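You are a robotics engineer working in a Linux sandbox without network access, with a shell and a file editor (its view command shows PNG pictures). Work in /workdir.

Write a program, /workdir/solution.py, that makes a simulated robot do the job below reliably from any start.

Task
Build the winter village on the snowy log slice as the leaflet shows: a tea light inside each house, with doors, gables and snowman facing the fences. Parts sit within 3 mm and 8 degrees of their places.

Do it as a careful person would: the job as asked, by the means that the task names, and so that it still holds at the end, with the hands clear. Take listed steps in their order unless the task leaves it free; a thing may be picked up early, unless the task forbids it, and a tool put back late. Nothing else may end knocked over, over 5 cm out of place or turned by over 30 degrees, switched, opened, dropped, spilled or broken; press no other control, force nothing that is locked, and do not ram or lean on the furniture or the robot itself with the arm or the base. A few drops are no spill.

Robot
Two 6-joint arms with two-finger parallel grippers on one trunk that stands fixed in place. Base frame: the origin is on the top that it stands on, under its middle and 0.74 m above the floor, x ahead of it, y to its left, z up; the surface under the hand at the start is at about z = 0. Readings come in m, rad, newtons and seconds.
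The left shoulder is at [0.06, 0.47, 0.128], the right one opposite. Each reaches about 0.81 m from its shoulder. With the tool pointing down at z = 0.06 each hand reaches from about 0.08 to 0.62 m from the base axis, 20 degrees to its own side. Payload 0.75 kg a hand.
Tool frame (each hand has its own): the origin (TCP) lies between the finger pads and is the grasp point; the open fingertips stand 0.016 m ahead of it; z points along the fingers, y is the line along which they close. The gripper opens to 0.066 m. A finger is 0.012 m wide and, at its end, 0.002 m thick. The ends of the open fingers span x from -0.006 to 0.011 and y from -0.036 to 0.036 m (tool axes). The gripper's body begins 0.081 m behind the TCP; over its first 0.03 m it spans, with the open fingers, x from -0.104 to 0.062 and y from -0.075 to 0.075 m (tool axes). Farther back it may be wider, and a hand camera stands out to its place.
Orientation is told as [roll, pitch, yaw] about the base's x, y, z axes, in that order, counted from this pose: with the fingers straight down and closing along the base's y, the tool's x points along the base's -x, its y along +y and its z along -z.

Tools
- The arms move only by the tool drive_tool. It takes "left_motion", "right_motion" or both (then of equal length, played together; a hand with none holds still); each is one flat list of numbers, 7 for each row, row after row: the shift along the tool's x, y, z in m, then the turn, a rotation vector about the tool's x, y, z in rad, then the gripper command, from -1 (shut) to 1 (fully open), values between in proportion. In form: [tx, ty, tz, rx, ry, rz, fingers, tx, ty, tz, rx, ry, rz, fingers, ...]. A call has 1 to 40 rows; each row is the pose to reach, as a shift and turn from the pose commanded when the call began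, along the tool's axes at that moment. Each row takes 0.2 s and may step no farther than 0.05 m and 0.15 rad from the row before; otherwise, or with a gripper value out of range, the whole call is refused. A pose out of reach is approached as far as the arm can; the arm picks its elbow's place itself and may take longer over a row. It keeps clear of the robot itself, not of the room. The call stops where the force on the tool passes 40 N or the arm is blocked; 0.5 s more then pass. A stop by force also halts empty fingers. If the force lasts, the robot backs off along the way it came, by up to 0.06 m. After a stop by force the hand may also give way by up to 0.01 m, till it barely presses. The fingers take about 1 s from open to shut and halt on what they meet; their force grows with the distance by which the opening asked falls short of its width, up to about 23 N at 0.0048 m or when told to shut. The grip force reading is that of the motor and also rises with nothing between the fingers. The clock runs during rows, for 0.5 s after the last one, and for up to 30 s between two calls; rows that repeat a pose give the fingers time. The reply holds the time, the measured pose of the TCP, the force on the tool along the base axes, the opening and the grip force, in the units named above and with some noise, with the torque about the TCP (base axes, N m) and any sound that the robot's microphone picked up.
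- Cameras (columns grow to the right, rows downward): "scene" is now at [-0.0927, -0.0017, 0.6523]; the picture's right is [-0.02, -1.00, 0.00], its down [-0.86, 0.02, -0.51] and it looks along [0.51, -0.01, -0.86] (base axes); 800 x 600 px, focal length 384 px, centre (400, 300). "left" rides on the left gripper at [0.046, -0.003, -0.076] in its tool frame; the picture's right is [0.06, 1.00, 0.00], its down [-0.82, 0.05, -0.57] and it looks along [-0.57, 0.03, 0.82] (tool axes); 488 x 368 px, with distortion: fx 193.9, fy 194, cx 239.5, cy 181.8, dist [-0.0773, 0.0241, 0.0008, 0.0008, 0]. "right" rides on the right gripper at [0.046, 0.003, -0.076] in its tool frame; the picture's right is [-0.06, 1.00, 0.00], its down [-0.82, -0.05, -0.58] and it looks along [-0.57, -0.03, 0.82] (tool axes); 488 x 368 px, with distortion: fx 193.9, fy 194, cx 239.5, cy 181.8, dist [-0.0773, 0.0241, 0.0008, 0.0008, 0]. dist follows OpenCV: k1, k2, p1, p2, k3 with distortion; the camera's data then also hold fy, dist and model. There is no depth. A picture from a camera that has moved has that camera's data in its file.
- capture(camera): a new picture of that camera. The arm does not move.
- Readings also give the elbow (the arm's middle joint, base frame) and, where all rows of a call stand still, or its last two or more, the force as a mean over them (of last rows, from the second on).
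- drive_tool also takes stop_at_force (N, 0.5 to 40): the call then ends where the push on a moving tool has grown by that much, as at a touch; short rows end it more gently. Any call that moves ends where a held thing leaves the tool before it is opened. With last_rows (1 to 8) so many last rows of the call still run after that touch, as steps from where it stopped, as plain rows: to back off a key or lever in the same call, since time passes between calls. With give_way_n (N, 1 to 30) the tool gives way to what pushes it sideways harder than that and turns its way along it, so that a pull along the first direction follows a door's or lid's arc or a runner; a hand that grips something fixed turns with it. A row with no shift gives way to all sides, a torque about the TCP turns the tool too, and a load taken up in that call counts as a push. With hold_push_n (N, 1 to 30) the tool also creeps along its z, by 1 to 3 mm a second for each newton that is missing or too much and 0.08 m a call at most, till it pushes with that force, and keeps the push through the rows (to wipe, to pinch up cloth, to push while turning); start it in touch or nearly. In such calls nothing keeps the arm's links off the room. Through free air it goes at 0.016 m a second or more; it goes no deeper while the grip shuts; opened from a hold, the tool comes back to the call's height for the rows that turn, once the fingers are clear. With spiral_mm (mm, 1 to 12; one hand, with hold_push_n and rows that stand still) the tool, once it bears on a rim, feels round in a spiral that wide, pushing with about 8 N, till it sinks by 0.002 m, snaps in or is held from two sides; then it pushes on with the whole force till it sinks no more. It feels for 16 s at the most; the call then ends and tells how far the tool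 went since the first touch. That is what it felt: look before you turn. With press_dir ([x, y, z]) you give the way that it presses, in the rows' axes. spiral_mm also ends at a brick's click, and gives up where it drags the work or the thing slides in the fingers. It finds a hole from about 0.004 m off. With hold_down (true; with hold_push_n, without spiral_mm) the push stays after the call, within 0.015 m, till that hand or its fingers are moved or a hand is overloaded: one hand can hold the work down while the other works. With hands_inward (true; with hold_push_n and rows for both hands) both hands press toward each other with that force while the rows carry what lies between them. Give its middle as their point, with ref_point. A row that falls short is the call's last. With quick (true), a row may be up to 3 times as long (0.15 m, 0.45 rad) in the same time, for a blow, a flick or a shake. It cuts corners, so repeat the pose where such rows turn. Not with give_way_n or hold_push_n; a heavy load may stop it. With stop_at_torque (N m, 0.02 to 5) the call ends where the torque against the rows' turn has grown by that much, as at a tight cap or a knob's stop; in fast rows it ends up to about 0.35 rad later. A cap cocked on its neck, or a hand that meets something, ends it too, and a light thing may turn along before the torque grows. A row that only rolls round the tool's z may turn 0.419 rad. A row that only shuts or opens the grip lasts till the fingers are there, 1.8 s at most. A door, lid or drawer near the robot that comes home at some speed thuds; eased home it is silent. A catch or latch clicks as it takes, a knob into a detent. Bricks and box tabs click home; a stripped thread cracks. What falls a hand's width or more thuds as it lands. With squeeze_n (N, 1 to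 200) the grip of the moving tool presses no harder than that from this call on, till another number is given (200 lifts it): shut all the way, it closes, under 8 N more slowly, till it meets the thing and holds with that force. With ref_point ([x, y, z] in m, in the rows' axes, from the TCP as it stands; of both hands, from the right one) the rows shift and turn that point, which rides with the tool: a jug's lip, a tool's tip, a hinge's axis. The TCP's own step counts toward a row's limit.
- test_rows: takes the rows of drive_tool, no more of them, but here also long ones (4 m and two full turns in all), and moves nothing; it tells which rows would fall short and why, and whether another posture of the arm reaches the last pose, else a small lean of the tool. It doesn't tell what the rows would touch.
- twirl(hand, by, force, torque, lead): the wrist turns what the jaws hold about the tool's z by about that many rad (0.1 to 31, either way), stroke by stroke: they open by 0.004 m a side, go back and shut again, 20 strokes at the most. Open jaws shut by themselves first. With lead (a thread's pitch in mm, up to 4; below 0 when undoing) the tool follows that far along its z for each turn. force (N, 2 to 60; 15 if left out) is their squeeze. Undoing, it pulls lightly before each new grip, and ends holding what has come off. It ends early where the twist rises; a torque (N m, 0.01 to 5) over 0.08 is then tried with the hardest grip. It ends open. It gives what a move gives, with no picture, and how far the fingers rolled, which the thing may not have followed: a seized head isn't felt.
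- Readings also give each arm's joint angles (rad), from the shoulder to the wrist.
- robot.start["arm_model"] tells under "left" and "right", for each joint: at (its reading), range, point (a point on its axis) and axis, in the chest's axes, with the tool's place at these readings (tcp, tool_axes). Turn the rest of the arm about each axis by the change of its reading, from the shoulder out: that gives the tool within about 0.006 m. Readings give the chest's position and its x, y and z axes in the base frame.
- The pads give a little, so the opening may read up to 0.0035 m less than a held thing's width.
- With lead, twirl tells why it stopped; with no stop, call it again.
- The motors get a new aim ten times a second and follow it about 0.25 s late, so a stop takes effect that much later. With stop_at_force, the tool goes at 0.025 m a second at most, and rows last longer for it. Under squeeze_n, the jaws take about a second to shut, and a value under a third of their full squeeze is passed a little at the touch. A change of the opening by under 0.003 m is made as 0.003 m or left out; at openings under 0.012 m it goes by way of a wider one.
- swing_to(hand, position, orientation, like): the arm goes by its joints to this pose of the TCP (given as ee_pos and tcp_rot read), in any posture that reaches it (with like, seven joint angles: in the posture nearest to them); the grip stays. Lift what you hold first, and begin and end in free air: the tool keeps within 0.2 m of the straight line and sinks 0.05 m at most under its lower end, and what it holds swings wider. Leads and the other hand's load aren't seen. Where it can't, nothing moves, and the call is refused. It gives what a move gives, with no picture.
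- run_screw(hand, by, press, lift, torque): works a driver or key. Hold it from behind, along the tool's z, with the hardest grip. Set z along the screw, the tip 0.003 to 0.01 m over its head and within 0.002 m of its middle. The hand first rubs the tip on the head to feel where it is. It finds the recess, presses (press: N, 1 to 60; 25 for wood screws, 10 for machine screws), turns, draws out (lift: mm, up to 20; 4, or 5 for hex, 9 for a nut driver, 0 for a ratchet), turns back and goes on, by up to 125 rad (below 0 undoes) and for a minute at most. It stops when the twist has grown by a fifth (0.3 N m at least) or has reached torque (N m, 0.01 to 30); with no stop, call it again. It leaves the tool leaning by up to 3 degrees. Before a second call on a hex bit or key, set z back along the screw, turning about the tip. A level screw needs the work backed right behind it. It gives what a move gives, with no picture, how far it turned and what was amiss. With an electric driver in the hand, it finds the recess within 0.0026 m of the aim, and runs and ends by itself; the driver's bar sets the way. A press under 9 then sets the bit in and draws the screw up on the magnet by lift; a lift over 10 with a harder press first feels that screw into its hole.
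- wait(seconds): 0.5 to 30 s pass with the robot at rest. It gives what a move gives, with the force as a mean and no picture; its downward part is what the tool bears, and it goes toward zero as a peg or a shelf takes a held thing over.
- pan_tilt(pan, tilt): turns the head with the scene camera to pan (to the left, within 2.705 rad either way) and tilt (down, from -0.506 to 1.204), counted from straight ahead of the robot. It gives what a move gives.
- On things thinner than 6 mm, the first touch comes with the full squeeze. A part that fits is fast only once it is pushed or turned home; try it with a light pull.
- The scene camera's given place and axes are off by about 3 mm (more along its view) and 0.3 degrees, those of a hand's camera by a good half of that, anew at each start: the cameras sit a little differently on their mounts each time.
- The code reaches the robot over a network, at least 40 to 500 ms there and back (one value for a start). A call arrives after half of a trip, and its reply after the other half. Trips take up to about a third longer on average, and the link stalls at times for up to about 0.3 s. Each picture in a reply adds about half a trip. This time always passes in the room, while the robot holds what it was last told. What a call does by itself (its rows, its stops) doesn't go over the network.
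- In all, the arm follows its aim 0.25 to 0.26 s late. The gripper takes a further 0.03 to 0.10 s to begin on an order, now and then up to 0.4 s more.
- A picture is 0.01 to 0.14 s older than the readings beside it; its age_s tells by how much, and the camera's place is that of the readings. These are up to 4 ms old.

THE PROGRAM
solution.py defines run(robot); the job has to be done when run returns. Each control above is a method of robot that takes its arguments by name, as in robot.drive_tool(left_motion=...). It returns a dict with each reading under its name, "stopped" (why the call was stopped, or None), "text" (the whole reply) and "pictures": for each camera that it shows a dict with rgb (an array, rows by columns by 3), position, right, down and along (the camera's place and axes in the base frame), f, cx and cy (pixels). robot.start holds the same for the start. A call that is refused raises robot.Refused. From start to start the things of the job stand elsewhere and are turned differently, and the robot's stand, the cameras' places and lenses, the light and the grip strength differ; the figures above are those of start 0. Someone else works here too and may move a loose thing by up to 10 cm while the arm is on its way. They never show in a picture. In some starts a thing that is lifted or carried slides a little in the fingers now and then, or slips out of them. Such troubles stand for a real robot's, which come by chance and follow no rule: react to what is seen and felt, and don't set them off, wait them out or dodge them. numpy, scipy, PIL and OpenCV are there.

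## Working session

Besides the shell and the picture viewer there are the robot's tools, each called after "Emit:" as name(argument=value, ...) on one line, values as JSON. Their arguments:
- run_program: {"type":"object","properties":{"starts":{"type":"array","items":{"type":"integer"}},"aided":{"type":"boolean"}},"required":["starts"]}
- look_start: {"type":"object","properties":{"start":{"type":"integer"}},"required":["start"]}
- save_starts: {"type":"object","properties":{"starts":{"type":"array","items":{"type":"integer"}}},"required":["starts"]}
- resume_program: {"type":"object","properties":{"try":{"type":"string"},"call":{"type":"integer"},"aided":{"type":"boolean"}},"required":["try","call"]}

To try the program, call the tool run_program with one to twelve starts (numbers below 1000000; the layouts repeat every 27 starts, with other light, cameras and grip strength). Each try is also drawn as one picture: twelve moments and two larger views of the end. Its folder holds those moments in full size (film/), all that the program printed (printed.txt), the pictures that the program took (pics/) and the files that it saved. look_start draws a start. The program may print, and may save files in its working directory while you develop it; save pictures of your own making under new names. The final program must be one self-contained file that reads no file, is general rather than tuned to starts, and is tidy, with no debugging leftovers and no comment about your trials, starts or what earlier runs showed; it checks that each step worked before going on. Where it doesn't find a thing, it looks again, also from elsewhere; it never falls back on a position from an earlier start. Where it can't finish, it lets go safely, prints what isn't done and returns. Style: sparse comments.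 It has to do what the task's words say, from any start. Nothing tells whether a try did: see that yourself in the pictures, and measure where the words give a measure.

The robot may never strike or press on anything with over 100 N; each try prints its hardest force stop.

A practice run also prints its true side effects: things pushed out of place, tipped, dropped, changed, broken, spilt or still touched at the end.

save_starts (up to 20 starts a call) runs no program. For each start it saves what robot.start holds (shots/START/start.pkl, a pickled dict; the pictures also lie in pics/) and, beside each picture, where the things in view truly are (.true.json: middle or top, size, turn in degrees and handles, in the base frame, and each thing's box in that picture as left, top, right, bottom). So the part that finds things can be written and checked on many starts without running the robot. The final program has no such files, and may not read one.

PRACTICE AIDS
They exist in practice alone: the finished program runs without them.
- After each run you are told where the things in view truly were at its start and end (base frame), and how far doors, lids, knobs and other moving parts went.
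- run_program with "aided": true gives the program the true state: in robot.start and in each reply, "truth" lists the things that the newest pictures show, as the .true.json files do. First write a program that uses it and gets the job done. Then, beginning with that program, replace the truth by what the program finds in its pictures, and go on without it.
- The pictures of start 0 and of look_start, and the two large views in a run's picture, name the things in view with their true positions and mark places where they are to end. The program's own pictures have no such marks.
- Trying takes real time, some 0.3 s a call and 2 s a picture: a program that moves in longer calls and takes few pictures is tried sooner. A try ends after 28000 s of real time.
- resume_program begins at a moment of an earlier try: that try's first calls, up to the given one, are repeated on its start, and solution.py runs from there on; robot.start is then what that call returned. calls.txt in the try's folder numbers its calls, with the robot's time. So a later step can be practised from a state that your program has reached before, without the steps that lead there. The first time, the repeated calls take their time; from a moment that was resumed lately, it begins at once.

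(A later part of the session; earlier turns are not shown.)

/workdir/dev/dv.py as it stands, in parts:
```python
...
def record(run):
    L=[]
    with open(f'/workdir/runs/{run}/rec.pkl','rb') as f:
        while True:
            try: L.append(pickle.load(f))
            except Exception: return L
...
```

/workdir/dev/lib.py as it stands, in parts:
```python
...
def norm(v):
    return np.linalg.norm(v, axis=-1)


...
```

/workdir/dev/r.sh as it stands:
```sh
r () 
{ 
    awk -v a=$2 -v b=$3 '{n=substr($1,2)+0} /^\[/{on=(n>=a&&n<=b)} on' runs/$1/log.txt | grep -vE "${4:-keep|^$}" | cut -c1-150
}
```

Emit:
run_program(starts=[173,174,175,176,178,180,181,182])

```text
start 173: the program ran to its end; ended at 968 s after 594 calls; force stops 0; side effects: none; picture: runs/029_start173/film.png
truly, at the start (base frame, m): snowy log slice middle [0.33, 0.0, 0.027], turned -90.0 degrees; battery tea light middle [0.143, 0.328, 0.024], turned -68.0 degrees; red cottage middle [0.497, 0.363, 0.031], turned -42.0 degrees; red gabled roof middle [0.501, -0.405, 0.025], turned 170.0 degrees; battery tea light middle [0.134, 0.201, 0.018], turned -112.0 degrees; white chapel middle [0.398, 0.277, 0.035], turned 136.0 degrees; white gabled roof middle [0.42, -0.265, 0.032], turned -100.0 degrees; battery tea light middle [0.163, 0.129, 0.03], turned 16.0 degrees; blue cottage middle [0.333, 0.372, 0.035], turned 54.0 degrees; blue gabled roof middle [0.307, -0.399, 0.032], turned 66.0 degrees; clock tower middle [0.425, 0.195, 0.058], turned -90.0 degrees; tower spire middle [0.43, -0.185, 0.041], turned -70.0 degrees; green village fir middle [0.275, 0.266, 0.055], turned -135.0 degrees; green village fir middle [0.28, 0.201, 0.055], turned 9.0 degrees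; teal village fir middle [0.284, -0.296, 0.043], turned 170.0 degrees; picket fence middle [0.21, -0.255, 0.029], turned -90.0 degrees
truly, at the end (base frame, m): snowy log slice middle [0.33, 0.0, 0.027], turned -90.0 degrees; red cottage middle [0.348, 0.088, 0.059], turned -90.0 degrees; red gabled roof middle [0.349, 0.089, 0.095], turned -90.0 degrees; white chapel middle [0.388, 0.012, 0.059], turned -90.0 degrees; white gabled roof middle [0.389, 0.012, 0.095], turned -90.0 degrees; blue cottage middle [0.346, -0.094, 0.059], turned -90.0 degrees; blue gabled roof middle [0.347, -0.093, 0.095], turned 91.0 degrees; clock tower middle [0.396, -0.042, 0.078], turned -90.0 degrees; tower spire middle [0.397, -0.042, 0.143], turned 0.0 degrees; green village fir middle [0.292, 0.112, 0.075], turned -156.0 degrees; green village fir middle [0.404, 0.068, 0.075], turned -156.0 degrees; teal village fir middle [0.286, -0.108, 0.063], turned 35.0 degrees; picket fence middle [0.256, -0.047, 0.049], turned -90.0 degrees; picket fence middle [0.256, 0.049, 0.049], turned -90.0 degrees; little snowman middle [0.307, 0.022, 0.06], turned -88.0 degrees; model street lantern middle [0.312, -0.03, 0.069], turned -103.0 degrees
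[595] clutter 369
END calls 595 wall 1194 in calls 1086

start 174: the program ran to its end; ended at 1534 s after 786 calls; force stops 0; side effects: none; picture: runs/029_start174/film.png
truly, at the start (base frame, m): snowy log slice middle [0.33, 0.0, 0.027], turned -90.0 degrees; battery tea light middle [0.118, 0.299, 0.018], turned 61.0 degrees; red cottage middle [0.477, 0.408, 0.03], turned 166.0 degrees; red gabled roof middle [0.42, -0.355, 0.032], turned -85.0 degrees; battery tea light middle [0.144, 0.024, 0.024], turned -97.0 degrees; white chapel middle [0.403, 0.277, 0.035], turned 74.0 degrees; white gabled roof middle [0.45, -0.285, 0.032], turned -3.0 degrees; battery tea light middle [0.144, -0.074, 0.024], turned -135.0 degrees; blue cottage middle [0.356, 0.351, 0.035], turned 167.0 degrees; blue gabled roof middle [0.313, -0.385, 0.032], turned -137.0 degrees; clock tower middle [0.425, 0.195, 0.058], turned -90.0 degrees; tower spire middle [0.4, -0.188, 0.041], turned -24.0 degrees; green village fir middle [0.287, 0.277, 0.055], turned 55.0 degrees; green village fir middle [0.31, 0.205, 0.055], turned -90.0 degrees; teal village fir middle [0.37, -0.263, 0.043], turned -44.0 degrees; picket fence middle [0.21, -0.255, 0.029], turned -90.0 degrees
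truly, at the end (base frame, m): snowy log slice middle [0.33, 0.0, 0.027], turned -90.0 degrees; red cottage middle [0.348, 0.088, 0.059], turned -89.0 degrees; red gabled roof middle [0.348, 0.089, 0.095], turned -89.0 degrees; white chapel middle [0.388, 0.013, 0.059], turned -90.0 degrees; white gabled roof middle [0.388, 0.013, 0.095], turned 91.0 degrees; blue cottage middle [0.347, -0.093, 0.059], turned -90.0 degrees; blue gabled roof middle [0.347, -0.093, 0.095], turned -90.0 degrees; clock tower middle [0.396, -0.041, 0.078], turned -90.0 degrees; tower spire middle [0.397, -0.041, 0.143], turned 0.0 degrees; green village fir middle [0.292, 0.113, 0.075], turned 31.0 degrees; green village fir middle [0.404, 0.068, 0.075], turned 109.0 degrees; teal village fir middle [0.286, -0.108, 0.063], turned -176.0 degrees; picket fence middle [0.256, 0.048, 0.049], turned -90.0 degrees; picket fence middle [0.256, -0.047, 0.049], turned -89.0 degrees; little snowman middle [0.308, 0.023, 0.06], turned -90.0 degrees; model street lantern middle [0.312, -0.03, 0.069], turned -92.0 degrees
[787] clutter 258
END calls 787 wall 1780 in calls 1642

start 175: the program ran to its end; ended at 1116 s after 666 calls; force stops 0; side effects: none; picture: runs/029_start175/film.png
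truly, at the start (base frame, m): snowy log slice middle [0.33, 0.0, 0.027], turned -90.0 degrees; battery tea light middle [0.204, 0.418, 0.023], turned 108.0 degrees; red cottage middle [0.43, 0.377, 0.035], turned -104.0 degrees; red gabled roof middle [0.42, -0.355, 0.032], turned -85.0 degrees; battery tea light middle [0.208, 0.208, 0.03], turned 148.0 degrees; white chapel middle [0.386, 0.272, 0.035], turned -158.0 degrees; white gabled roof middle [0.39, -0.267, 0.032], turned 95.0 degrees; battery tea light middle [0.146, 0.113, 0.024], turned -176.0 degrees; blue cottage middle [0.329, 0.412, 0.032], turned 137.0 degrees; blue gabled roof middle [0.269, -0.416, 0.027], turned -98.0 degrees; clock tower middle [0.425, 0.195, 0.058], turned -90.0 degrees; tower spire middle [0.38, -0.2, 0.041], turned -65.0 degrees; green village fir middle [0.32, 0.275, 0.055], turned -90.0 degrees; green village fir middle [0.277, 0.212, 0.055], turned -135.0 degrees; teal village fir middle [0.565, -0.338, 0.012], turned -104.0 degrees; picket fence middle [0.21, -0.255, 0.029], turned -90.0 degrees
truly, at the end (base frame, m): snowy log slice middle [0.33, 0.0, 0.027], turned -90.0 degrees; red cottage middle [0.348, 0.088, 0.059], turned -90.0 degrees; red gabled roof middle [0.348, 0.089, 0.095], turned -89.0 degrees; white chapel middle [0.388, 0.013, 0.059], turned -90.0 degrees; white gabled roof middle [0.388, 0.013, 0.095], turned 90.0 degrees; blue cottage middle [0.346, -0.094, 0.059], turned -90.0 degrees; blue gabled roof middle [0.346, -0.093, 0.095], turned 90.0 degrees; clock tower middle [0.396, -0.041, 0.078], turned -90.0 degrees; tower spire middle [0.396, -0.041, 0.143], turned 0.0 degrees; green village fir middle [0.292, 0.112, 0.075], turned 41.0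 degrees; green village fir middle [0.404, 0.068, 0.075], turned 58.0 degrees; teal village fir middle [0.286, -0.107, 0.063], turned -108.0 degrees; picket fence middle [0.256, 0.049, 0.049], turned -90.0 degrees; picket fence middle [0.256, -0.047, 0.049], turned -90.0 degrees; little snowman middle [0.307, 0.022, 0.06], turned -89.0 degrees; model street lantern middle [0.312, -0.03, 0.069], turned -92.0 degrees
[667] clutter 230
END calls 667 wall 1342 in calls 1208

start 176: the program ran to its end; ended at 1231 s after 641 calls; force stops 0; side effects: none; picture: runs/029_start176/film.png
truly, at the start (base frame, m): snowy log slice middle [0.33, 0.0, 0.027], turned -90.0 degrees; battery tea light middle [0.207, 0.339, 0.03], turned -87.0 degrees; red cottage middle [0.4, 0.418, 0.03], turned 1.0 degrees; red gabled roof middle [0.432, -0.36, 0.032], turned -165.0 degrees; battery tea light middle [0.146, 0.207, 0.024], turned -168.0 degrees; white chapel middle [0.468, 0.308, 0.035], turned 175.0 degrees; white gabled roof middle [0.433, -0.274, 0.032], turned -85.0 degrees; battery tea light middle [0.265, 0.269, 0.03], turned -6.0 degrees; blue cottage middle [0.307, 0.398, 0.035], turned -64.0 degrees; blue gabled roof middle [0.32, -0.414, 0.028], turned 164.0 degrees; clock tower middle [0.422, 0.215, 0.058], turned -104.0 degrees; tower spire middle [0.384, -0.189, 0.041], turned -12.0 degrees; green village fir middle [0.396, 0.3, 0.055], turned 94.0 degrees; green village fir middle [0.351, 0.193, 0.055], turned 175.0 degrees; teal village fir middle [0.312, -0.304, 0.043], turned 113.0 degrees; picket fence middle [0.21, -0.255, 0.029], turned -90.0 degrees
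truly, at the end (base frame, m): snowy log slice middle [0.33, 0.0, 0.027], turned -90.0 degrees; red cottage middle [0.349, 0.089, 0.059], turned -90.0 degrees; red gabled roof middle [0.349, 0.088, 0.095], turned 90.0 degrees; white chapel middle [0.389, 0.012, 0.059], turned -90.0 degrees; white gabled roof middle [0.389, 0.012, 0.095], turned -90.0 degrees; blue cottage middle [0.346, -0.094, 0.059], turned -90.0 degrees; blue gabled roof middle [0.346, -0.094, 0.095], turned -90.0 degrees; clock tower middle [0.397, -0.041, 0.078], turned -90.0 degrees; tower spire middle [0.396, -0.041, 0.143], turned 0.0 degrees; green village fir middle [0.292, 0.112, 0.075], turned -139.0 degrees; green village fir middle [0.404, 0.069, 0.075], turned 178.0 degrees; teal village fir middle [0.286, -0.108, 0.063], turned -7.0 degrees; picket fence middle [0.256, 0.049, 0.049], turned -90.0 degrees; picket fence middle [0.256, -0.047, 0.049], turned -90.0 degrees; little snowman middle [0.308, 0.023, 0.06], turned -89.0 degrees; model street lantern middle [0.312, -0.03, 0.069], turned -90.0 degrees
[642] clutter 263
END calls 642 wall 1480 in calls 1355

start 178: the program ran to its end; ended at 1086 s after 687 calls; force stops 0; side effects: none; picture: runs/029_start178/film.png
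truly, at the start (base frame, m): snowy log slice middle [0.33, 0.0, 0.027], turned -90.0 degrees; battery tea light middle [0.143, 0.359, 0.024], turned 85.0 degrees; red cottage middle [0.432, 0.383, 0.035], turned 5.0 degrees; red gabled roof middle [0.448, -0.417, 0.026], turned -2.0 degrees; battery tea light middle [0.142, 0.16, 0.023], turned -150.0 degrees; white chapel middle [0.45, 0.252, 0.035], turned -84.0 degrees; white gabled roof middle [0.385, -0.262, 0.032], turned -60.0 degrees; battery tea light middle [0.248, 0.235, 0.03], turned -171.0 degrees; blue cottage middle [0.301, 0.379, 0.035], turned 134.0 degrees; blue gabled roof middle [0.288, -0.377, 0.032], turned -61.0 degrees; clock tower middle [0.425, 0.195, 0.058], turned -90.0 degrees; tower spire middle [0.43, -0.185, 0.041], turned -70.0 degrees; green village fir middle [0.364, 0.244, 0.055], turned 91.0 degrees; green village fir middle [0.31, 0.205, 0.055], turned -90.0 degrees; teal village fir middle [0.276, -0.292, 0.043], turned -140.0 degrees; picket fence middle [0.21, -0.255, 0.029], turned -90.0 degrees
truly, at the end (base frame, m): snowy log slice middle [0.33, 0.0, 0.027], turned -90.0 degrees; red cottage middle [0.348, 0.088, 0.059], turned -89.0 degrees; red gabled roof middle [0.348, 0.089, 0.095], turned -89.0 degrees; white chapel middle [0.388, 0.012, 0.059], turned -89.0 degrees; white gabled roof middle [0.388, 0.012, 0.095], turned -89.0 degrees; blue cottage middle [0.347, -0.094, 0.059], turned -89.0 degrees; blue gabled roof middle [0.347, -0.094, 0.095], turned 91.0 degrees; clock tower middle [0.396, -0.042, 0.078], turned -89.0 degrees; tower spire middle [0.396, -0.042, 0.143], turned -1.0 degrees; green village fir middle [0.404, 0.068, 0.075], turned 74.0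 degrees; green village fir middle [0.292, 0.112, 0.075], turned -113.0 degrees; teal village fir middle [0.286, -0.109, 0.063], turned 85.0 degrees; picket fence middle [0.256, -0.049, 0.049], turned -89.0 degrees; picket fence middle [0.256, 0.047, 0.049], turned -90.0 degrees; little snowman middle [0.307, 0.022, 0.06], turned -89.0 degrees; model street lantern middle [0.312, -0.03, 0.069], turned -91.0 degrees
[688] clutter 340
END calls 688 wall 1586 in calls 1464

start 180: the program ran to its end; ended at 1149 s after 679 calls; force stops 0; side effects: none; picture: runs/029_start180/film.png
truly, at the start (base frame, m): snowy log slice middle [0.33, 0.0, 0.027], turned -90.0 degrees; battery tea light middle [0.177, 0.317, 0.03], turned -91.0 degrees; red cottage middle [0.428, 0.421, 0.03], turned 121.0 degrees; red gabled roof middle [0.42, -0.355, 0.032], turned -85.0 degrees; battery tea light middle [0.131, 0.19, 0.018], turned 95.0 degrees; white chapel middle [0.46, 0.291, 0.035], turned 97.0 degrees; white gabled roof middle [0.42, -0.265, 0.032], turned -100.0 degrees; battery tea light middle [0.174, 0.109, 0.03], turned 95.0 degrees; blue cottage middle [0.339, 0.392, 0.035], turned 55.0 degrees; blue gabled roof middle [0.333, -0.321, 0.032], turned 84.0 degrees; clock tower middle [0.419, 0.218, 0.058], turned -108.0 degrees; tower spire middle [0.373, -0.188, 0.041], turned -138.0 degrees; green village fir middle [0.378, 0.312, 0.055], turned -111.0 degrees; green village fir middle [0.31, 0.205, 0.055], turned -90.0 degrees; teal village fir middle [0.489, -0.352, 0.031], turned -29.0 degrees; picket fence middle [0.21, -0.255, 0.029], turned -90.0 degrees
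truly, at the end (base frame, m): snowy log slice middle [0.33, 0.0, 0.027], turned -90.0 degrees; red cottage middle [0.348, 0.088, 0.059], turned -90.0 degrees; red gabled roof middle [0.348, 0.088, 0.095], turned 90.0 degrees; white chapel middle [0.387, 0.012, 0.059], turned -90.0 degrees; white gabled roof middle [0.387, 0.012, 0.095], turned -89.0 degrees; blue cottage middle [0.347, -0.094, 0.059], turned -90.0 degrees; blue gabled roof middle [0.347, -0.093, 0.095], turned 90.0 degrees; clock tower middle [0.396, -0.042, 0.078], turned -89.0 degrees; tower spire middle [0.396, -0.042, 0.143], turned -89.0 degrees; green village fir middle [0.291, 0.111, 0.075], turned -156.0 degrees; green village fir middle [0.404, 0.068, 0.075], turned 96.0 degrees; teal village fir middle [0.286, -0.109, 0.063], turned 18.0 degrees; picket fence middle [0.256, -0.048, 0.049], turned -89.0 degrees; picket fence middle [0.255, 0.048, 0.049], turned -89.0 degrees; little snowman middle [0.307, 0.021, 0.06], turned -88.0 degrees; model street lantern middle [0.312, -0.031, 0.069], turned 36.0 degrees
[680] clutter 388
END calls 680 wall 1509 in calls 1385

start 181: the program ran to its end; ended at 982 s after 655 calls; force stops 0; side effects: none; picture: runs/029_start181/film.png
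truly, at the start (base frame, m): snowy log slice middle [0.33, 0.0, 0.027], turned -90.0 degrees; battery tea light middle [0.188, 0.324, 0.03], turned -122.0 degrees; red cottage middle [0.502, 0.382, 0.031], turned -64.0 degrees; red gabled roof middle [0.39, -0.392, 0.032], turned 73.0 degrees; battery tea light middle [0.123, 0.169, 0.018], turned -100.0 degrees; white chapel middle [0.406, 0.366, 0.035], turned -131.0 degrees; white gabled roof middle [0.42, -0.265, 0.032], turned -100.0 degrees; battery tea light middle [0.177, 0.06, 0.03], turned -35.0 degrees; blue cottage middle [0.281, 0.315, 0.035], turned -132.0 degrees; blue gabled roof middle [0.302, -0.387, 0.032], turned 94.0 degrees; clock tower middle [0.425, 0.195, 0.058], turned -90.0 degrees; tower spire middle [0.423, -0.204, 0.041], turned -92.0 degrees; green village fir middle [0.358, 0.283, 0.055], turned -177.0 degrees; green village fir middle [0.276, 0.206, 0.055], turned -96.0 degrees; teal village fir middle [0.344, -0.297, 0.043], turned 57.0 degrees; picket fence middle [0.21, -0.255, 0.029], turned -90.0 degrees
truly, at the end (base frame, m): snowy log slice middle [0.33, 0.0, 0.027], turned -90.0 degrees; red cottage middle [0.348, 0.089, 0.059], turned -90.0 degrees; red gabled roof middle [0.349, 0.089, 0.095], turned -90.0 degrees; white chapel middle [0.388, 0.012, 0.059], turned -90.0 degrees; white gabled roof middle [0.388, 0.013, 0.095], turned -90.0 degrees; blue cottage middle [0.346, -0.094, 0.059], turned -90.0 degrees; blue gabled roof middle [0.345, -0.095, 0.095], turned 90.0 degrees; clock tower middle [0.396, -0.042, 0.078], turned -90.0 degrees; tower spire middle [0.397, -0.042, 0.143], turned -2.0 degrees; green village fir middle [0.404, 0.068, 0.075], turned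 178.0 degrees; green village fir middle [0.292, 0.112, 0.075], turned 60.0 degrees; teal village fir middle [0.286, -0.108, 0.063], turned 84.0 degrees; picket fence middle [0.256, -0.047, 0.049], turned -90.0 degrees; picket fence middle [0.256, 0.049, 0.049], turned -90.0 degrees; little snowman middle [0.307, 0.022, 0.06], turned -90.0 degrees; model street lantern middle [0.312, -0.03, 0.069], turned -60.0 degrees
[656] clutter 349
END calls 656 wall 1185 in calls 1054

start 182: the program ran to its end; ended at 1098 s after 588 calls; force stops 0; side effects: none; picture: runs/029_start182/film.png
truly, at the start (base frame, m): snowy log slice middle [0.33, 0.0, 0.027], turned -90.0 degrees; battery tea light middle [0.18, 0.36, 0.03], turned -140.0 degrees; red cottage middle [0.423, 0.397, 0.035], turned 179.0 degrees; red gabled roof middle [0.491, -0.319, 0.029], turned -36.0 degrees; battery tea light middle [0.185, 0.139, 0.03], turned 95.0 degrees; white chapel middle [0.44, 0.276, 0.035], turned -83.0 degrees; white gabled roof middle [0.38, -0.276, 0.032], turned -74.0 degrees; battery tea light middle [0.26, 0.309, 0.03], turned -174.0 degrees; blue cottage middle [0.337, 0.349, 0.035], turned -148.0 degrees; blue gabled roof middle [0.351, -0.364, 0.032], turned 111.0 degrees; clock tower middle [0.349, 0.187, 0.058], turned -4.0 degrees; tower spire middle [0.43, -0.185, 0.041], turned -70.0 degrees; green village fir middle [0.378, 0.267, 0.055], turned -79.0 degrees; green village fir middle [0.282, 0.205, 0.055], turned 162.0 degrees; teal village fir middle [0.283, -0.269, 0.043], turned -157.0 degrees; picket fence middle [0.21, -0.255, 0.029], turned -90.0 degrees
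truly, at the end (base frame, m): snowy log slice middle [0.33, 0.0, 0.027], turned -90.0 degrees; red cottage middle [0.349, 0.088, 0.059], turned -90.0 degrees; red gabled roof middle [0.349, 0.089, 0.095], turned 90.0 degrees; white chapel middle [0.389, 0.012, 0.059], turned -90.0 degrees; white gabled roof middle [0.389, 0.013, 0.095], turned -90.0 degrees; blue cottage middle [0.347, -0.094, 0.059], turned -90.0 degrees; blue gabled roof middle [0.347, -0.094, 0.095], turned 90.0 degrees; clock tower middle [0.396, -0.042, 0.078], turned 0.0 degrees; tower spire middle [0.397, -0.042, 0.143], turned 0.0 degrees; green village fir middle [0.405, 0.068, 0.075], turned -100.0 degrees; green village fir middle [0.293, 0.112, 0.075], turned 147.0 degrees; teal village fir middle [0.286, -0.108, 0.063], turned 63.0 degrees; picket fence middle [0.257, 0.049, 0.049], turned -90.0 degrees; picket fence middle [0.256, -0.047, 0.049], turned -90.0 degrees; little snowman middle [0.308, 0.022, 0.06], turned -91.0 degrees; model street lantern middle [0.312, -0.03, 0.069], turned -93.0 degrees
[589] clutter 271
END calls 589 wall 1333 in calls 1219
```

```bash
cd /workdir; grep -B1 "Setback\|Error" runs/029*/log.txt | cut -c10-190; grep -h "PECK" runs/029*/log.txt | awk '{for(i=3;i<=NF;i++) if($i ~ /^[0-9]$/){c[$i]++;break}} END{for(k in c) print k,c[k]}'
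```

```text
start174/log.txt-[191] SEATED white house [0.3 -0.9 1.8 5.8 0.1 0.0] 0.67 [0.4 -1.1 0.4 1.2 0.6 -0.3] 0.47
start174/log.txt:Setback: the white house does not sit in its place

start174/log.txt-[231] look blue house [-1.6 -1.4 0.5 -0.0 -0.0 -2.3] 0.04 0.04 261.03
start174/log.txt:Setback: the blue house is no longer where it was

start174/log.txt-[418] PLAN 9 tower 2.46 True left 26.50 40.50 <424.8 198.2 111.5 yaw -90.1 tilt 30.8> <396.6 -40.6 108.9 yaw -90.3 tilt 29.6>
start174/log.txt:Setback: stopped in row 5 (left hand): the held thing left the tool; the commanded pose is now the measured one

start175/log.txt-[67] look tea light [0.0 0.2 0.0 0.0 -0.0 0.1] 0.00 0.00 63.98
start175/log.txt:Setback: the tea light is no longer where it was

start176/log.txt-[320] PLAN 10 spire 2.00 True right 29.60 43.60 <382.5 -192.2 56.3 yaw 167.8 tilt 15.1> <395.8 -41.7 133.8 yaw 89.6 tilt 15.0>
start176/log.txt:Setback: stopped in row 5 (right hand): the held thing left the tool; the commanded pose is now the measured one

start181/log.txt-[71] PLAN 1 tea light 1.71 True left 34.70 48.70 <121.9 169.0 56.0 yaw -152.6 tilt 7.6> <389.0 10.4 62.6 yaw -60.0 tilt 7.0>
start181/log.txt:Setback: stopped in row 7 (left hand): the held thing left the tool; the commanded pose is now the measured one
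0 148
1 10
2 2
```

```bash
cd /workdir && source dev/r.sh; r 029_start174 160 330 "settle|keep|clutter|village|^$|^\[[0-9]+\] $" | grep -v "blue house\|tea light" | head -60
```

```text
[160] look white house [0.0 -0.1 -0.2 0.0 0.0 0.0] 0.81 0.81 338.08
[163] grip white house [0.8 -1.4 -1.4 0.8 0.5 0.1] 47.10 48
[165] hold white house [0.1 -0.0 -0.1 0.6 -0.2 -0.0] 0.74 [0.1 -0.1 -0.2 0.6 -0.3 0.0] 0.74 new
[165] PLAN 4 white house 1.89 True left 48.10 62.10 <400.7 281.0 79.1 yaw 73.9 tilt 8.3> <388.3 9.4 80.1 yaw -89.9 tilt 7.9>
[167] hold white house [0.1 -0.0 -0.3 0.6 -0.2 -0.0] 0.59 [0.1 -0.0 -0.4 0.7 -0.2 -0.1] 0.58 same
[172] hold white house [0.0 -0.0 -0.1 0.7 -0.2 -0.2] 0.59 [0.0 -0.0 -0.0 0.7 -0.2 -0.2] 0.58 same
[174] lower 2 4.50 2.06 2.70 False [387.7 12.9]
[175] lower 2 8.50 2.73 4.50 True [387.9 12.2]
[176] lower 11 8.50 5.26 2.60 False [388.4 10.7]
[177] lower 2 12.50 5.26 5.40 True [388.5 10.6]
[179] hold white house [-0.5 -0.2 0.2 -0.1 0.2 -0.3] 0.42 [-0.6 -0.1 -0.6 0.2 4.2 0.0] 0.55 new
[179] SLID
[179] PECK white house 0 [0.1 -0.8 -0.1 -0.5 -0.2 -0.0] [387.8 10.6] 6 [0.6 0.1 1.6 4.7 -0.3 -0.1]
[183] orient white house 0.00 <388.7 12.7 38.2 yaw -179.8 tilt 4.7> 0
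[185] look white house [-0.3 0.8 -0.0 1.3 0.4 -0.3] 0.59 0.59 225.93
[185] orient white house 0.00 <388.3 14.1 38.2 yaw -0.1 tilt 6.0> 0
[187] look white house [0.2 -1.3 0.8 -0.3 0.4 0.4] 0.69 0.69 228.18
[187] orient white house -2296.81 <388.3 12.7 39.0 yaw 0.3 tilt 5.7> 1
[187] SEATED white house [-0.2 -0.9 1.9 5.7 0.4 -0.1] 0.70 [0.5 -0.9 0.8 0.9 0.3 -1.2] 0.50
[189] look white house [0.5 -0.9 -1.1 -0.9 0.9 -0.1] 0.62 0.62 295.25
[189] SEATED white house [0.7 -1.0 1.6 5.8 0.0 -0.3] 0.66 [0.7 -1.2 0.6 1.8 0.8 -1.2] 0.53
[191] look white house [-0.0 -0.6 0.3 1.4 0.4 0.1] 0.68 0.68 296.33
[191] SEATED white house [0.3 -0.9 1.8 5.8 0.1 0.0] 0.67 [0.4 -1.1 0.4 1.2 0.6 -0.3] 0.47
Setback: the white house does not sit in its place
[229] SEATED red house [-0.0 0.4 -0.3 0.2 0.2 1.0] 0.74 [-0.0 0.3 -0.2 0.1 0.1 1.0] 0.73
[229] SEATED white house [0.2 -0.7 2.0 5.9 -0.1 0.0] 0.68 [0.4 -1.2 0.5 1.8 0.4 -0.5] 0.62
[269] SEATED red house [0.1 0.5 -0.1 0.6 -0.0 0.9] 0.74 [0.1 0.4 -0.1 0.3 -0.0 0.9] 0.74
[269] SEATED white house [0.3 -0.7 1.7 5.6 -0.0 -0.1] 0.67 [0.4 -1.2 0.4 1.8 0.5 -0.7] 0.59
[292] lower 2 4.50 4.25 0.70 False [345.8 -93.4]
[293] lower 1 8.50 5.18 2.80 False [345.8 -93.7]
[294] lower 2 12.50 5.47 4.80 True [346.2 -94.6]
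[302] PLAN 6 red roof 5.44 True right 66.00 65.00 <420.6 -358.1 40.2 yaw 95.3 tilt 30.2> <348.7 85.8 101.6 yaw 90.9 tilt 30.8>
[305] look red roof [0.4 -0.6 1.3 0.0 -0.0 -0.4] 0.85 0.85 101.50
[307] look red roof [0.4 -0.2 -0.2 -0.0 0.0 -0.1] 0.86 0.86 123.68
[310] grip red roof [0.1 -0.9 0.2 -0.0 0.3 -0.2] 50.20 51.00
[312] hold red roof [0.3 -0.0 0.5 0.1 2.2 0.1] 0.79 [0.3 0.1 1.9 -0.5 9.1 -0.2] 0.77 new
[312] PLAN 6 red roof 3.48 True right 51.20 65.20 <417.9 -358.9 64.2 yaw 94.9 tilt 30.8> <348.7 85.2 102.3 yaw 90.9 tilt 33.4>
[314] hold red roof [0.2 -0.1 0.7 -0.1 1.8 -0.1] 0.85 [0.7 0.1 0.8 -0.4 4.7 -0.1] 0.71 same
[317] hold red roof [0.3 -0.1 0.6 0.0 1.8 -0.0] 0.84 [0.8 -0.1 0.8 -0.0 5.2 0.2] 0.69 same
[321] lower 2 4.50 3.60 0.00 False [348.5 86.9]
[322] lower 1 8.50 6.33 1.40 False [348.4 87.1]
[323] lower 2 12.50 6.86 3.10 False [348.6 88.3]
[324] lower 2 16.50 6.85 5.20 True [348.7 88.6]
[326] hold red roof [-0.4 0.0 0.7 0.1 2.0 -0.0] 0.77 [0.4 -0.1 0.5 0.3 5.5 0.0] 0.68 same
[326] PECK red roof 0 [0.1 0.3 -0.0 -0.1 -0.2 0.0] [349.0 87.2] 6.20 [-0.4 1.5 -0.4 -0.3 0.5 0.6]
[330] SEATED red roof [0.1 0.2 0.8 1.9 -0.0 -0.1] 0.83 [0.1 0.4 0.1 0.1 0.0 -0.1] 0.84
[330] PLAN 7 white roof 4.13 True right 66.00 65.00 <450.5 -285.1 40.7 yaw -2.8 tilt 15.7> <388.8 8.5 101.4 yaw 89.2 tilt 16.7>
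```

```bash
cd /workdir && source dev/r.sh; r 029_start174 330 375 "settle|keep|clutter|village|^$|^\[[0-9]+\] $" | head -40; grep "SEATED white roof" runs/029_start174/log.txt; cat > /tmp/s.py <<'EOF'
import re,glob,numpy as np,collections
R=collections.defaultdict(list)
for f in sorted(glob.glob('/workdir/runs/02[5789]*/log.txt')):
    prev=''
    for l in open(f):
        m=re.match(r'\[(\d+)\] SEATED (.*?) \[(.*?)\] (\S+) \[(.*?)\] (\S+)',l)
        if m:
            sv='keep' in prev
            R[m[2].split()[-1],sv].append([*map(float,m[3].split()),float(m[4]),*map(float,m[5].split()),float(m[6]),int(f.split('start')[1].split('/')[0]),int(m[1])])
        else: prev=l
np.set_printoptions(precision=2,suppress=True,linewidth=200)
for k in sorted(R):
    a=np.array(R[k]);t=np.hypot(a[:,3],a[:,4]);print(k,len(a),'z',np.percentile(a[:,2],[50,95,100]),'tilt',np.percentile(t,[50,95,99,100]),'d share',np.percentile(a[:,6]-a[:,13],[50,95,100]),a[t.argmax(),-2:])
EOF
python /tmp/s.py
```

```text
[330] SEATED red roof [0.1 0.2 0.8 1.9 -0.0 -0.1] 0.83 [0.1 0.4 0.1 0.1 0.0 -0.1] 0.84
[330] PLAN 7 white roof 4.13 True right 66.00 65.00 <450.5 -285.1 40.7 yaw -2.8 tilt 15.7> <388.8 8.5 101.4 yaw 89.2 tilt 16.7>
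[332] look white roof [0.3 -0.3 0.8 -0.0 -0.0 -0.5] 0.80 0.80 126.90
[334] look white roof [0.1 -0.1 0.5 -0.0 -0.0 -0.1] 0.87 0.87 116.85
[337] grip white roof [0.2 0.7 0.1 -0.2 0.4 0.0] 50.20 51.00
[339] hold white roof [0.8 0.2 0.3 0.2 -1.2 -0.3] 0.80 [0.7 0.1 0.2 0.1 -1.8 -0.3] 0.79 new
[339] PLAN 7 white roof 2.71 True right 51.20 65.20 <450.0 -286.6 64.7 yaw -3.3 tilt 15.6> <389.1 9.5 102.1 yaw 88.9 tilt 15.9>
[341] hold white roof [0.7 -0.2 0.5 0.0 -1.1 -0.0] 0.73 [0.6 -0.2 -1.5 1.7 -6.6 0.0] 0.73 same
[346] hold white roof [0.2 -0.4 0.8 0.1 -1.4 1.1] 0.59 [0.1 -0.1 -3.0 3.7 -7.8 0.8] 0.52 same
[350] lower 2 4.50 -5.68 -0.90 False [390.2 10.6]
[351] lower 3 8.50 -7.89 -1.20 True [390.3 10.7]
[352] lower 11 8.50 -5.87 -0.10 True [389.6 11.3]
[353] lower 11 8.50 -6.93 -1.70 True [390.5 10.3]
[355] hold white roof [0.8 -0.2 0.5 -0.1 -0.8 0.0] 0.75 [0.7 -0.1 -1.5 1.1 -6.4 -0.1] 0.74 same
[355] PECK white roof 0 [-0.2 0.6 -0.0 0.2 0.1 0.1] [388.8 11.8] 6.20 [1.3 -2.0 23.4 0.4 -1.3 1.0]
[359] hold white roof [0.2 -0.4 0.8 0.1 -1.4 1.1] 0.58 [0.2 -0.1 -3.2 3.9 -8.6 0.9] 0.54 same
[365] lower 2 4.50 -0.08 0.90 False [388.3 11.8]
[366] lower 2 8.50 3.54 -0.30 False [388.2 11.6]
[367] lower 2 12.50 5.12 1.70 False [389.1 12.7]
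[368] lower 3 16.50 5.50 3.70 True [389.2 13.4]
[370] hold white roof [1.3 0.0 0.4 -0.3 -0.4 -0.9] 0.61 [1.7 -0.2 0.0 0.9 -0.7 0.2] 0.60 same
[370] PECK white roof 1 [0.7 -0.9 0.0 0.4 -0.4 0.1] [389.2 13.5] 6.20 [-0.1 -0.0 0.7 -1.1 0.3 1.8]
[374] SEATED white roof [-0.5 1.5 0.5 1.1 -0.8 0.8] 0.74 [-0.4 1.5 0.3 0.6 -0.2 0.8] 0.73
[374] PLAN 8 blue roof 2.97 True right 66.00 65.00 <314.9 -383.2 39.7 yaw 43.2 tilt 0.8> <347.0 -91.6 101.9 yaw 90.4 tilt 0.4>
[374] SEATED white roof [-0.5 1.5 0.5 1.1 -0.8 0.8] 0.74 [-0.4 1.5 0.3 0.6 -0.2 0.8] 0.73
[457] SEATED white roof [-0.1 1.0 0.9 -0.7 -0.6 1.1] 0.60 [0.1 0.9 0.4 -0.3 -0.2 1.0] 0.60
[787] SEATED white roof [-0.1 0.8 1.1 -0.3 -0.4 1.0] 0.62 [0.1 0.8 0.5 -0.0 -0.1 0.8] 0.61
('fence', False) 66 z [0.7 1.2 1.3] tilt [1.66 4.16 9.09 9.43] d share [0.   0.03 0.23] [177. 553.]
('fence', True) 59 z [0.6  1.21 1.4 ] tilt [1.65 3.23 4.7  6.18] d share [0.01 0.02 0.07] [177. 619.]
('fir', False) 95 z [-0.7   1.23  1.9 ] tilt [1.53 5.49 6.44 6.44] d share [0.03 0.14 0.25] [173. 402.]
('fir', True) 90 z [0.8  1.45 2.2 ] tilt [0.79 1.57 2.04 2.19] d share [0.01 0.04 0.05] [179. 607.]
('house', False) 93 z [-0.6   0.04  2.  ] tilt [0.5  1.34 5.81 5.9 ] d share [0.   0.02 0.2 ] [174. 229.]
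('house', True) 9 z [-0.1  1.1  1.7] tilt [0.28 3.69 5.22 5.6 ] d share [0.   0.05 0.08] [174. 269.]
('lamp', False) 29 z [0.3  1.38 2.2 ] tilt [1.63 3.02 3.3  3.31] d share [0.01 0.03 0.04] [177. 491.]
('lamp', True) 30 z [-0.7  -0.45 -0.4 ] tilt [0.41 0.7  0.75 0.76] d share [0.   0.02 0.02] [181. 656.]
('light', False) 90 z [-0.6   0.55  0.9 ] tilt [1.57 2.37 2.91 3.61] d share [0.01 0.03 0.06] [170. 141.]
('light', True) 11 z [-0.8 -0.4 -0.4] tilt [1.   1.57 1.57 1.57] d share [0.01 0.03 0.03] [111. 130.]
('roof', False) 90 z [1.6  2.65 3.4 ] tilt [2.12 2.81 3.15 3.4 ] d share [0.04 0.11 0.27] [113. 292.]
('roof', True) 104 z [1.4 1.9 2.1] tilt [0.92 1.52 1.83 2.33] d share [0.01 0.02 0.03] [171. 737.]
('snowman', False) 29 z [-0.8   0.52  0.8 ] tilt [0.61 1.42 2.03 2.21] d share [0.   0.01 0.01] [166. 498.]
('snowman', True) 30 z [0.  0.3 0.4] tilt [0.42 0.8  0.88 0.91] d share [0.   0.   0.01] [171. 737.]
('spire', False) 30 z [-0.7   1.01  1.6 ] tilt [1.   1.74 1.95 2.  ] d share [0.01 0.03 0.32] [115. 416.]
('spire', True) 30 z [0.5  1.01 1.3 ] tilt [0.71 1.42 1.52 1.53] d share [0.   0.02 0.02] [177. 619.]
('tower', False) 29 z [-1.6  -0.74  0.  ] tilt [0.58 0.94 5.76 7.63] d share [0.02 0.03 0.06] [162. 331.]
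('tower', True) 1 z [-2. -2. -2.] tilt [0.28 0.28 0.28 0.28] d share [0.01 0.01 0.01] [176. 359.]
```

```bash
cd /workdir && source dev/r.sh; r 029_start174 341 365 "keep|clutter|hold|^$|^\[[0-9]+\] $" | head -40; r 027_start177 530 560 "settle|keep|clutter|village|^$"; grep "SEATED fence" runs/027_start177/log.txt;  cat > /tmp/q.py <<'EOF'
from ch import *
L=record('029_start174')
for i in range(344,357):
    n,k,r,dt=L[i]
    if n=='drive_tool': print(i,len(k.get('right_motion',[]))//7,np.array(k['right_motion'][-7:-1])*1000,r['right_joint angles'],r['right_ee_pos'],r['right_wrist_force'],r['stopped'],[l for l in r['text'].split('\n') if 'reach' in l or 'short' in l])
EOF
dev/py /tmp/q.py | cut -c1-300
```

```text
[341] village [329.0 0.1 43.3 -0.6 0.0 0.7] 0.70
[342] settle [0.8 1.3 4.1 0.5 -0.1 0.0] [0.0 -6.6 0.0 0.0 -4.8 0.0] [1.6 20.0 1.3 5.3 -0.7 -3.4]
[343] settle [-0.1 -0.6 3.7 0.0 0.3 0.2] [0.0 -6.5 0.0 0.0 4.6 0.0] [0.6 -23.5 -4.2 3.0 -0.7 -3.6]
[344] settle [0.9 0.5 3.0 0.1 0.1 0.0] [0.0 -5.0 0.0 0.0 0.0 0.0] [0.6 -22.7 -7.5 2.3 5.7 -0.8]
[345] settle [0.8 0.7 1.1 0.1 0.3 0.0] [0.0 0.0 0.0 0.0 -4.1 0.0] [0.7 -22.2 -5.4 3.2 3.1 -1.2]
[346] village [328.9 -0.6 42.8 -0.8 0.1 0.4] 0.71
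[346] settle [0.7 -0.1 -0.0 -0.2 -0.2 1.1] [0.0 0.0 0.0 -2.4 0.0 -19.2] [0.7 -22.2 -5.4 3.2 3.1 -1.2]
[347] settle [0.4 1.1 -0.1 0.1 0.0 0.2] [0.0 0.0 0.0 0.0 -5.1 0.0] [1.0 -21.6 -3.4 -2.4 -2.8 -5.3]
[348] settle [0.3 1.1 -0.1 0.2 0.0 0.1] [0.0 0.0 0.0 0.0 -5.0 0.0] [0.8 19.1 0.7 -1.2 -8.3 -2.6]
[349] settle [-0.2 0.6 -0.0 0.2 0.1 0.1] [0.0 0.0 0.0 0.0 0.0 0.0] [0.4 20.1 5.4 -0.0 -8.1 -2.8]
[350] lower 2 4.50 -5.68 -0.90 False [390.2 10.6]
[351] lower 3 8.50 -7.89 -1.20 True [390.3 10.7]
[352] lower 11 8.50 -5.87 -0.10 True [389.6 11.3]
[353] lower 11 8.50 -6.93 -1.70 True [390.5 10.3]
[355] village [328.3 -0.6 42.1 -0.9 0.1 0.3] 0.75
[355] PECK white roof 0 [-0.2 0.6 -0.0 0.2 0.1 0.1] [388.8 11.8] 6.20 [1.3 -2.0 23.4 0.4 -1.3 1.0]
[356] settle [-1.2 -0.7 -15.0 -1.2 0.9 0.1] [0.0 25.6 0.0 0.0 0.0 0.0] [0.7 23.4 -7.6 2.9 -1.3 2.4]
[357] settle [-1.2 -1.8 -10.8 -0.9 0.6 0.1] [0.0 17.8 0.0 0.0 6.2 0.0] [-0.1 23.5 5.2 2.2 -5.3 2.2]
[358] settle [0.9 1.2 -1.4 0.4 -0.3 0.1] [0.0 2.7 0.0 0.0 -7.9 0.0] [-0.1 23.4 3.6 3.4 0.8 0.3]
[359] village [329.0 -0.5 43.0 -0.4 0.1 0.2] 0.72
[359] settle [1.2 0.3 -0.1 0.6 -0.7 1.1] [0.0 0.0 0.0 -2.9 -4.3 -20.3] [-0.1 23.4 3.6 3.4 0.8 0.3]
[360] settle [-1.5 -0.8 0.1 0.2 0.2 0.3] [0.0 0.0 0.0 2.9 7.1 -3.8] [-0.0 20.6 -1.2 -1.5 -0.7 -4.8]
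[361] settle [0.3 -0.7 0.0 0.2 -0.0 -0.2] [0.0 0.0 0.0 -3.1 0.0 4.8] [-0.4 22.2 -5.8 1.6 8.0 -0.1]
[362] settle [0.1 1.7 -0.1 0.9 -0.2 -0.0] [0.0 0.0 0.0 4.6 -6.6 0.0] [-0.3 19.1 4.7 -0.4 -8.3 2.0]
[363] settle [0.9 0.5 -0.1 0.7 -0.3 0.1] [0.0 0.0 0.0 0.0 -4.5 0.0] [-0.7 18.9 3.7 2.7 -6.6 -0.6]
[364] settle [0.7 -0.9 0.0 0.4 -0.4 0.1] [0.0 0.0 0.0 -4.7 0.0 0.0] [-0.2 18.4 6.7 -1.8 -5.9 0.0]
[365] lower 2 4.50 -0.08 0.90 False [388.3 11.8]
[530] grip fence [-0.6 0.8 -0.0 -0.1 0.1 0.1] 55.30 56.00
[532] hold fence [-1.3 0.5 0.8 -0.6 -1.5 -1.4] 0.24 [-0.9 0.8 9.4 -2.6 3.9 0.2] 0.50 new
[532] SLID
[532] PLAN 16 fence 2.42 True right 56.30 66.00 <210.4 -347.2 68.3 yaw 0.5 tilt 7.3> <253.9 48.7 73.6 yaw 0.1 tilt 11.9>
[534] hold fence [-0.3 -0.0 0.5 0.1 -0.8 0.3] 0.56 [-0.4 -0.0 0.8 0.2 -0.9 0.3] 0.56 same
[539] hold fence [-0.3 -0.0 0.5 0.1 -0.0 0.0] 0.55 [-0.5 0.0 0.9 0.2 0.1 0.1] 0.55 same
[540] lower 2 4.39 0.64 -1.10 False [256.7 49.9]
[541] lower 2 8.28 0.74 3.00 False [256.6 49.9]
[542] lower 3 12.17 0.79 5.40 True [257.0 49.9]
[543] lower 11 12.17 7.27 0.60 False [258.4 49.5]
[544] lower 2 16.06 9.28 5.00 False [258.0 49.1]
[545] lower 3 19.95 9.39 6.50 True [258.3 49.6]
[547] hold fence [-0.2 0.0 -0.2 0.2 3.0 0.3] 0.48 [-0.6 0.0 -0.4 0.4 6.5 0.3] 0.49 same
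[547] PECK fence 0 [0.1 -0.4 0.0 0.6 -1.5 -0.1] [258.4 49.0] 10 [0.4 0.6 1.6 -1.5 4.5 -0.5]
[551] SEATED fence [1.5 1.3 0.7 -0.4 8.4 -0.4] 0.46 [0.6 0.4 0.2 -0.0 -0.0 -0.3] 0.23
[553] look fence [-0.9 0.1 0.1 -1.0 1.2 0.1] 0.44 0.44 341.34
[553] SEATED fence [1.6 1.2 0.1 -0.7 9.4 -0.1] 0.43 [0.8 0.3 0.2 -0.0 0.2 -0.4] 0.29
[555] look fence [0.2 -0.0 0.5 0.4 -0.1 -1.7] 0.37 0.37 368.18
[555] SEATED fence [1.2 0.8 0.6 -0.5 8.9 -0.4] 0.39 [1.3 0.7 0.4 -0.2 0.7 -0.3] 0.31
[555] PLAN 17 fence 4.20 True right 66.00 66.00 <211.6 -255.8 43.8 yaw 0.1 tilt 7.5> <257.9 -47.2 65.2 yaw 0.0 tilt 7.9>
[557] look fence [1.4 1.8 0.8 -0.0 0.0 0.0] 0.55 0.55 228.45
[559] look fence [-0.2 0.3 1.0 -0.0 0.0 0.4] 0.53 0.53 281.43
[551] SEATED fence [1.5 1.3 0.7 -0.4 8.4 -0.4] 0.46 [0.6 0.4 0.2 -0.0 -0.0 -0.3] 0.23
[553] SEATED fence [1.6 1.2 0.1 -0.7 9.4 -0.1] 0.43 [0.8 0.3 0.2 -0.0 0.2 -0.4] 0.29
[555] SEATED fence [1.2 0.8 0.6 -0.5 8.9 -0.4] 0.39 [1.3 0.7 0.4 -0.2 0.7 -0.3] 0.31
[582] SEATED fence [0.4 0.0 0.8 -0.1 1.5 -0.2] 0.41 [0.7 0.0 0.2 -0.1 0.3 -0.2] 0.40
[619] SEATED fence [1.2 0.6 1.4 1.0 6.1 0.1] 0.36 [1.0 0.1 0.1 -0.0 0.3 -0.1] 0.29
[619] SEATED fence [0.7 0.2 0.6 0.6 -1.7 -0.4] 0.36 [0.3 0.2 0.1 0.0 -0.1 -0.1] 0.35
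344 1 [-0.21  0.02 -1.39  1.65 -2.12 -0.16] [0.934, 0.749, 0.0, 0.838, 0.105, 1.381, -0.674] [0.3901, 0.0102, 0.1073] [3.5, 3.8, -2.4] None []
346 1 [  1.18  -1.29   0.54   5.95   6.11 -22.52] [0.934, 0.749, 0.0, 0.836, 0.099, 1.388, -0.688] [0.3903, 0.0091, 0.1074] [2.7, 3.8, -0.6] None []
347 1 [-1.   -0.86  0.17  4.14 -4.98  2.35] [0.934, 0.749, 0.0, 0.836, 0.098, 1.388, -0.689] [0.3904, 0.0091, 0.1074] [0.4, 0.9, -0.5] None []
348 1 [-0.19 -0.15 -0.02  0.78 -0.94 -0.  ] [0.934, 0.749, 0.0, 0.829, 0.098, 1.389, -0.689] [0.3909, 0.0097, 0.1095] [-0.2, -0.4, -2.6] None []
349 3 [  2.64   0.74   8.71 -13.01  16.18   4.48] [0.934, 0.749, 0.0, 0.829, 0.096, 1.389, -0.689] [0.3914, 0.0098, 0.1097] [-2.4, -2.1, -0.9] None []
350 4 [ 0.88  0.22  3.86 -4.21  5.31  0.66] [0.934, 0.749, 0.0, 0.82, 0.096, 1.396, -0.689] [0.3915, 0.0099, 0.1119] [-2.2, -4.4, -1.2] None []
351 12 [0. 0. 0. 0. 0. 0.] [0.935, 0.749, 0.0, 0.829, 0.096, 1.388, -0.689] [0.3908, 0.0105, 0.1099] [1.5, 0.9, -0.1] None []
352 12 [0. 0. 0. 0. 0. 0.] [0.934, 0.749, 0.0, 0.824, 0.093, 1.395, -0.689] [0.3917, 0.0096, 0.111] [-3.3, -3.1, -1.7] None []
353 1 [ -5.45  -1.86 -27.23  32.4  -31.27  -7.3 ] [0.935, 0.733, 0.0, 0.824, 0.091, 1.398, -0.689] [0.3912, 0.0088, 0.1204] [1.6, 2.0, -1.7] None []
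355 3 [ -0.36   1.34  12.97 -18.64   3.65  25.02] [0.935, 0.731, 0.0, 0.822, 0.099, 1.391, -0.67] [0.3911, 0.0112, 0.1221] [-0.9, -0.9, -0.5] None []
356 2 [  3.73   1.03  13.88 -15.32  20.18   2.62] [0.935, 0.744, 0.0, 0.813, 0.101, 1.395, -0.67] [0.3912, 0.0124, 0.1179] [-3.9, -5.7, -1.9] None []
```

```bash
cd /workdir && cat > /tmp/s.py <<'EOF'
import re,glob,numpy as np,collections
R=collections.defaultdict(list)
np.set_printoptions(precision=2,suppress=True,linewidth=200)
D=dict(light=4,house=6,roof=6.2,spire=7.5)
for f in sorted(glob.glob('/workdir/runs/02[2-9]*/log.txt')):
    prev='';last=None;multi=False
    for l in open(f):
        m=re.match(r'\[(\d+)\] PECK (.*?) \d \[.*\[(.*?)\]$',l)
        if m: last=(m[2],list(map(float,m[3].split())));multi=False
        m=re.match(r'\[(\d+)\] SEATED (.*?) \[(.*?)\] (\S+) \[(.*?)\] (\S+)',l)
        if m:
            fr=np.array(list(map(float,m[3].split())));d=float(m[4])-float(m[6]);k=m[2].split()[-1]
            if last and last[0]==m[2]: R[k].append(last[1]+[np.hypot(*fr[3:5])]);last=None
            bad=np.linalg.norm(fr[3:5 if k in('fir','lamp','light') else 6])>4.5 or np.hypot(*fr[:2])>3 or fr[2]>min(.55*D.get(k,10)+.5,3.7)
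            if multi and bad and .015<d<.085: print(f.split('/')[-2],l.strip())
            multi=True
for k in sorted(R):
    a=np.array(R[k]);t=np.hypot(a[:,3],a[:,4]);print(k,len(a),'z',np.percentile(a[:,2],[50,95,100]),'tilt',np.percentile(t,[50,90,95,99,100]),'after',[(round(x,1),round(y,1)) for x,y in sorted(zip(t.tolist(),a[:,6].tolist()))[-6:]])
a=np.array(R['fence']);print(a[np.argsort(-a[:,6])[:8]])
EOF
python /tmp/s.py
```

```text
024_start108 [401] SEATED green fir [1.6 1.0 -1.3 1.7 -6.6 -0.2] 0.45 [0.1 0.5 0.0 0.0 -0.1 -0.3] 0.39
024_start119 [508] SEATED green fir [1.2 1.1 -2.5 2.6 -4.5 1.0] 0.48 [0.6 0.2 0.2 0.1 0.1 -0.2] 0.44
024_start119 [671] SEATED fence [0.9 0.4 0.6 -0.3 8.2 -0.5] 0.32 [0.7 0.2 0.5 -0.2 0.8 -0.3] 0.26
024_start134 [428] SEATED green fir [1.4 0.3 -2.0 3.5 -6.1 -0.2] 0.49 [0.5 -0.1 -0.0 0.0 0.1 -0.5] 0.47
026_start111 [652] SEATED green fir [1.2 1.0 -1.5 2.0 -4.1 0.7] 0.48 [0.7 0.4 0.0 -0.0 0.1 0.8] 0.44
026_start143 [523] SEATED green fir [0.5 0.5 -0.4 2.6 -5.3 2.6] 0.53 [0.3 0.4 0.1 -0.1 -0.1 2.5] 0.46
027_start170 [459] SEATED green fir [1.1 0.5 -1.7 2.8 -5.8 1.4] 0.54 [0.5 0.2 0.0 -0.3 -0.0 1.6] 0.47
027_start177 [555] SEATED fence [1.2 0.8 0.6 -0.5 8.9 -0.4] 0.39 [1.3 0.7 0.4 -0.2 0.7 -0.3] 0.31
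027_start177 [619] SEATED fence [1.2 0.6 1.4 1.0 6.1 0.1] 0.36 [1.0 0.1 0.1 -0.0 0.3 -0.1] 0.29
028_start166 [410] SEATED green fir [1.1 0.8 -2.1 2.9 -5.0 2.2] 0.46 [0.4 0.3 0.1 -0.0 0.1 2.3] 0.44
028_start169 [433] SEATED green fir [1.9 0.8 -1.8 2.5 -5.4 4.1] 0.44 [0.6 0.4 0.1 0.1 0.1 4.2] 0.38
029_start174 [229] SEATED white house [0.2 -0.7 2.0 5.9 -0.1 0.0] 0.68 [0.4 -1.2 0.5 1.8 0.4 -0.5] 0.62
029_start174 [269] SEATED white house [0.3 -0.7 1.7 5.6 -0.0 -0.1] 0.67 [0.4 -1.2 0.4 1.8 0.5 -0.7] 0.59
fence 114 z [1.3  2.13 3.5 ] tilt [1.69 2.62 2.96 4.97 5.9 ] after [(3.0, 1.8), (3.1, 1.3), (3.6, 1.6), (4.7, 8.4), (5.0, 1.5), (5.9, 8.2)]
fir 174 z [-0.3   1.23  2.5 ] tilt [1.14 2.25 2.73 4.89 5.95] after [(3.2, 0.9), (3.6, 3.1), (3.6, 0.7), (4.7, 2.4), (5.4, 6.9), (6.0, 2.6)]
house 185 z [-0.1   1.18  2.3 ] tilt [0.61 1.22 1.59 2.12 4.71] after [(2.0, 1.1), (2.0, 0.4), (2.1, 0.3), (2.1, 0.5), (2.2, 0.4), (4.7, 5.7)]
lamp 58 z [-0.4  1.1  3. ] tilt [1.45 2.41 2.57 3.02 3.05] after [(2.4, 1.7), (2.4, 0.9), (2.5, 1.4), (2.7, 1.9), (3.0, 2.2), (3.0, 0.8)]
light 185 z [-1.   0.2  1.2] tilt [0.51 0.94 1.04 1.63 1.84] after [(1.3, 1.7), (1.3, 2.1), (1.4, 3.6), (1.6, 1.8), (1.7, 1.8), (1.8, 1.7)]
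roof 180 z [0.9 2.4 2.5] tilt [0.91 1.81 2.2  2.81 3.59] after [(2.5, 1.9), (2.5, 1.6), (2.5, 2.3), (2.7, 2.1), (3.2, 0.6), (3.6, 2.0)]
snowman 59 z [-0.2   1.56  3.  ] tilt [1.27 2.23 3.01 3.43 3.49] after [(2.4, 1.2), (2.8, 0.3), (3.0, 5.7), (3.1, 0.6), (3.4, 1.1), (3.5, 0.5)]
spire 59 z [0.6  2.01 3.4 ] tilt [1.08 1.75 1.95 2.1  2.16] after [(1.8, 1.8), (1.8, 1.9), (1.9, 0.4), (2.0, 1.6), (2.1, 2.2), (2.2, 0.9)]
tower 59 z [-1.1   1.12  2.9 ] tilt [2.79 4.45 4.61 5.55 5.76] after [(4.5, 0.4), (4.5, 6.0), (4.6, 5.9), (4.8, 7.6), (5.4, 5.6), (5.8, 6.6)]
[[ 0.4   0.6   1.6  -1.5   4.5  -0.5   8.41]
 [-1.1   0.8   1.5  -0.2   5.9  -0.3   8.2 ]
 [-0.7   0.6   1.1  -0.4   1.8  -0.3   4.01]
 [-0.9   0.2   1.6  -1.    1.7  -0.1   3.  ]
 [-0.8   0.6   1.6  -1.1   1.8   0.2   2.65]
 [-0.4   1.    0.8  -0.5   2.   -0.2   2.55]
 [-1.5  -0.4   0.8  -0.8   2.5   0.1   2.55]
 [-0.6   0.8   1.2  -0.4   1.4  -0.2   2.52]]
```

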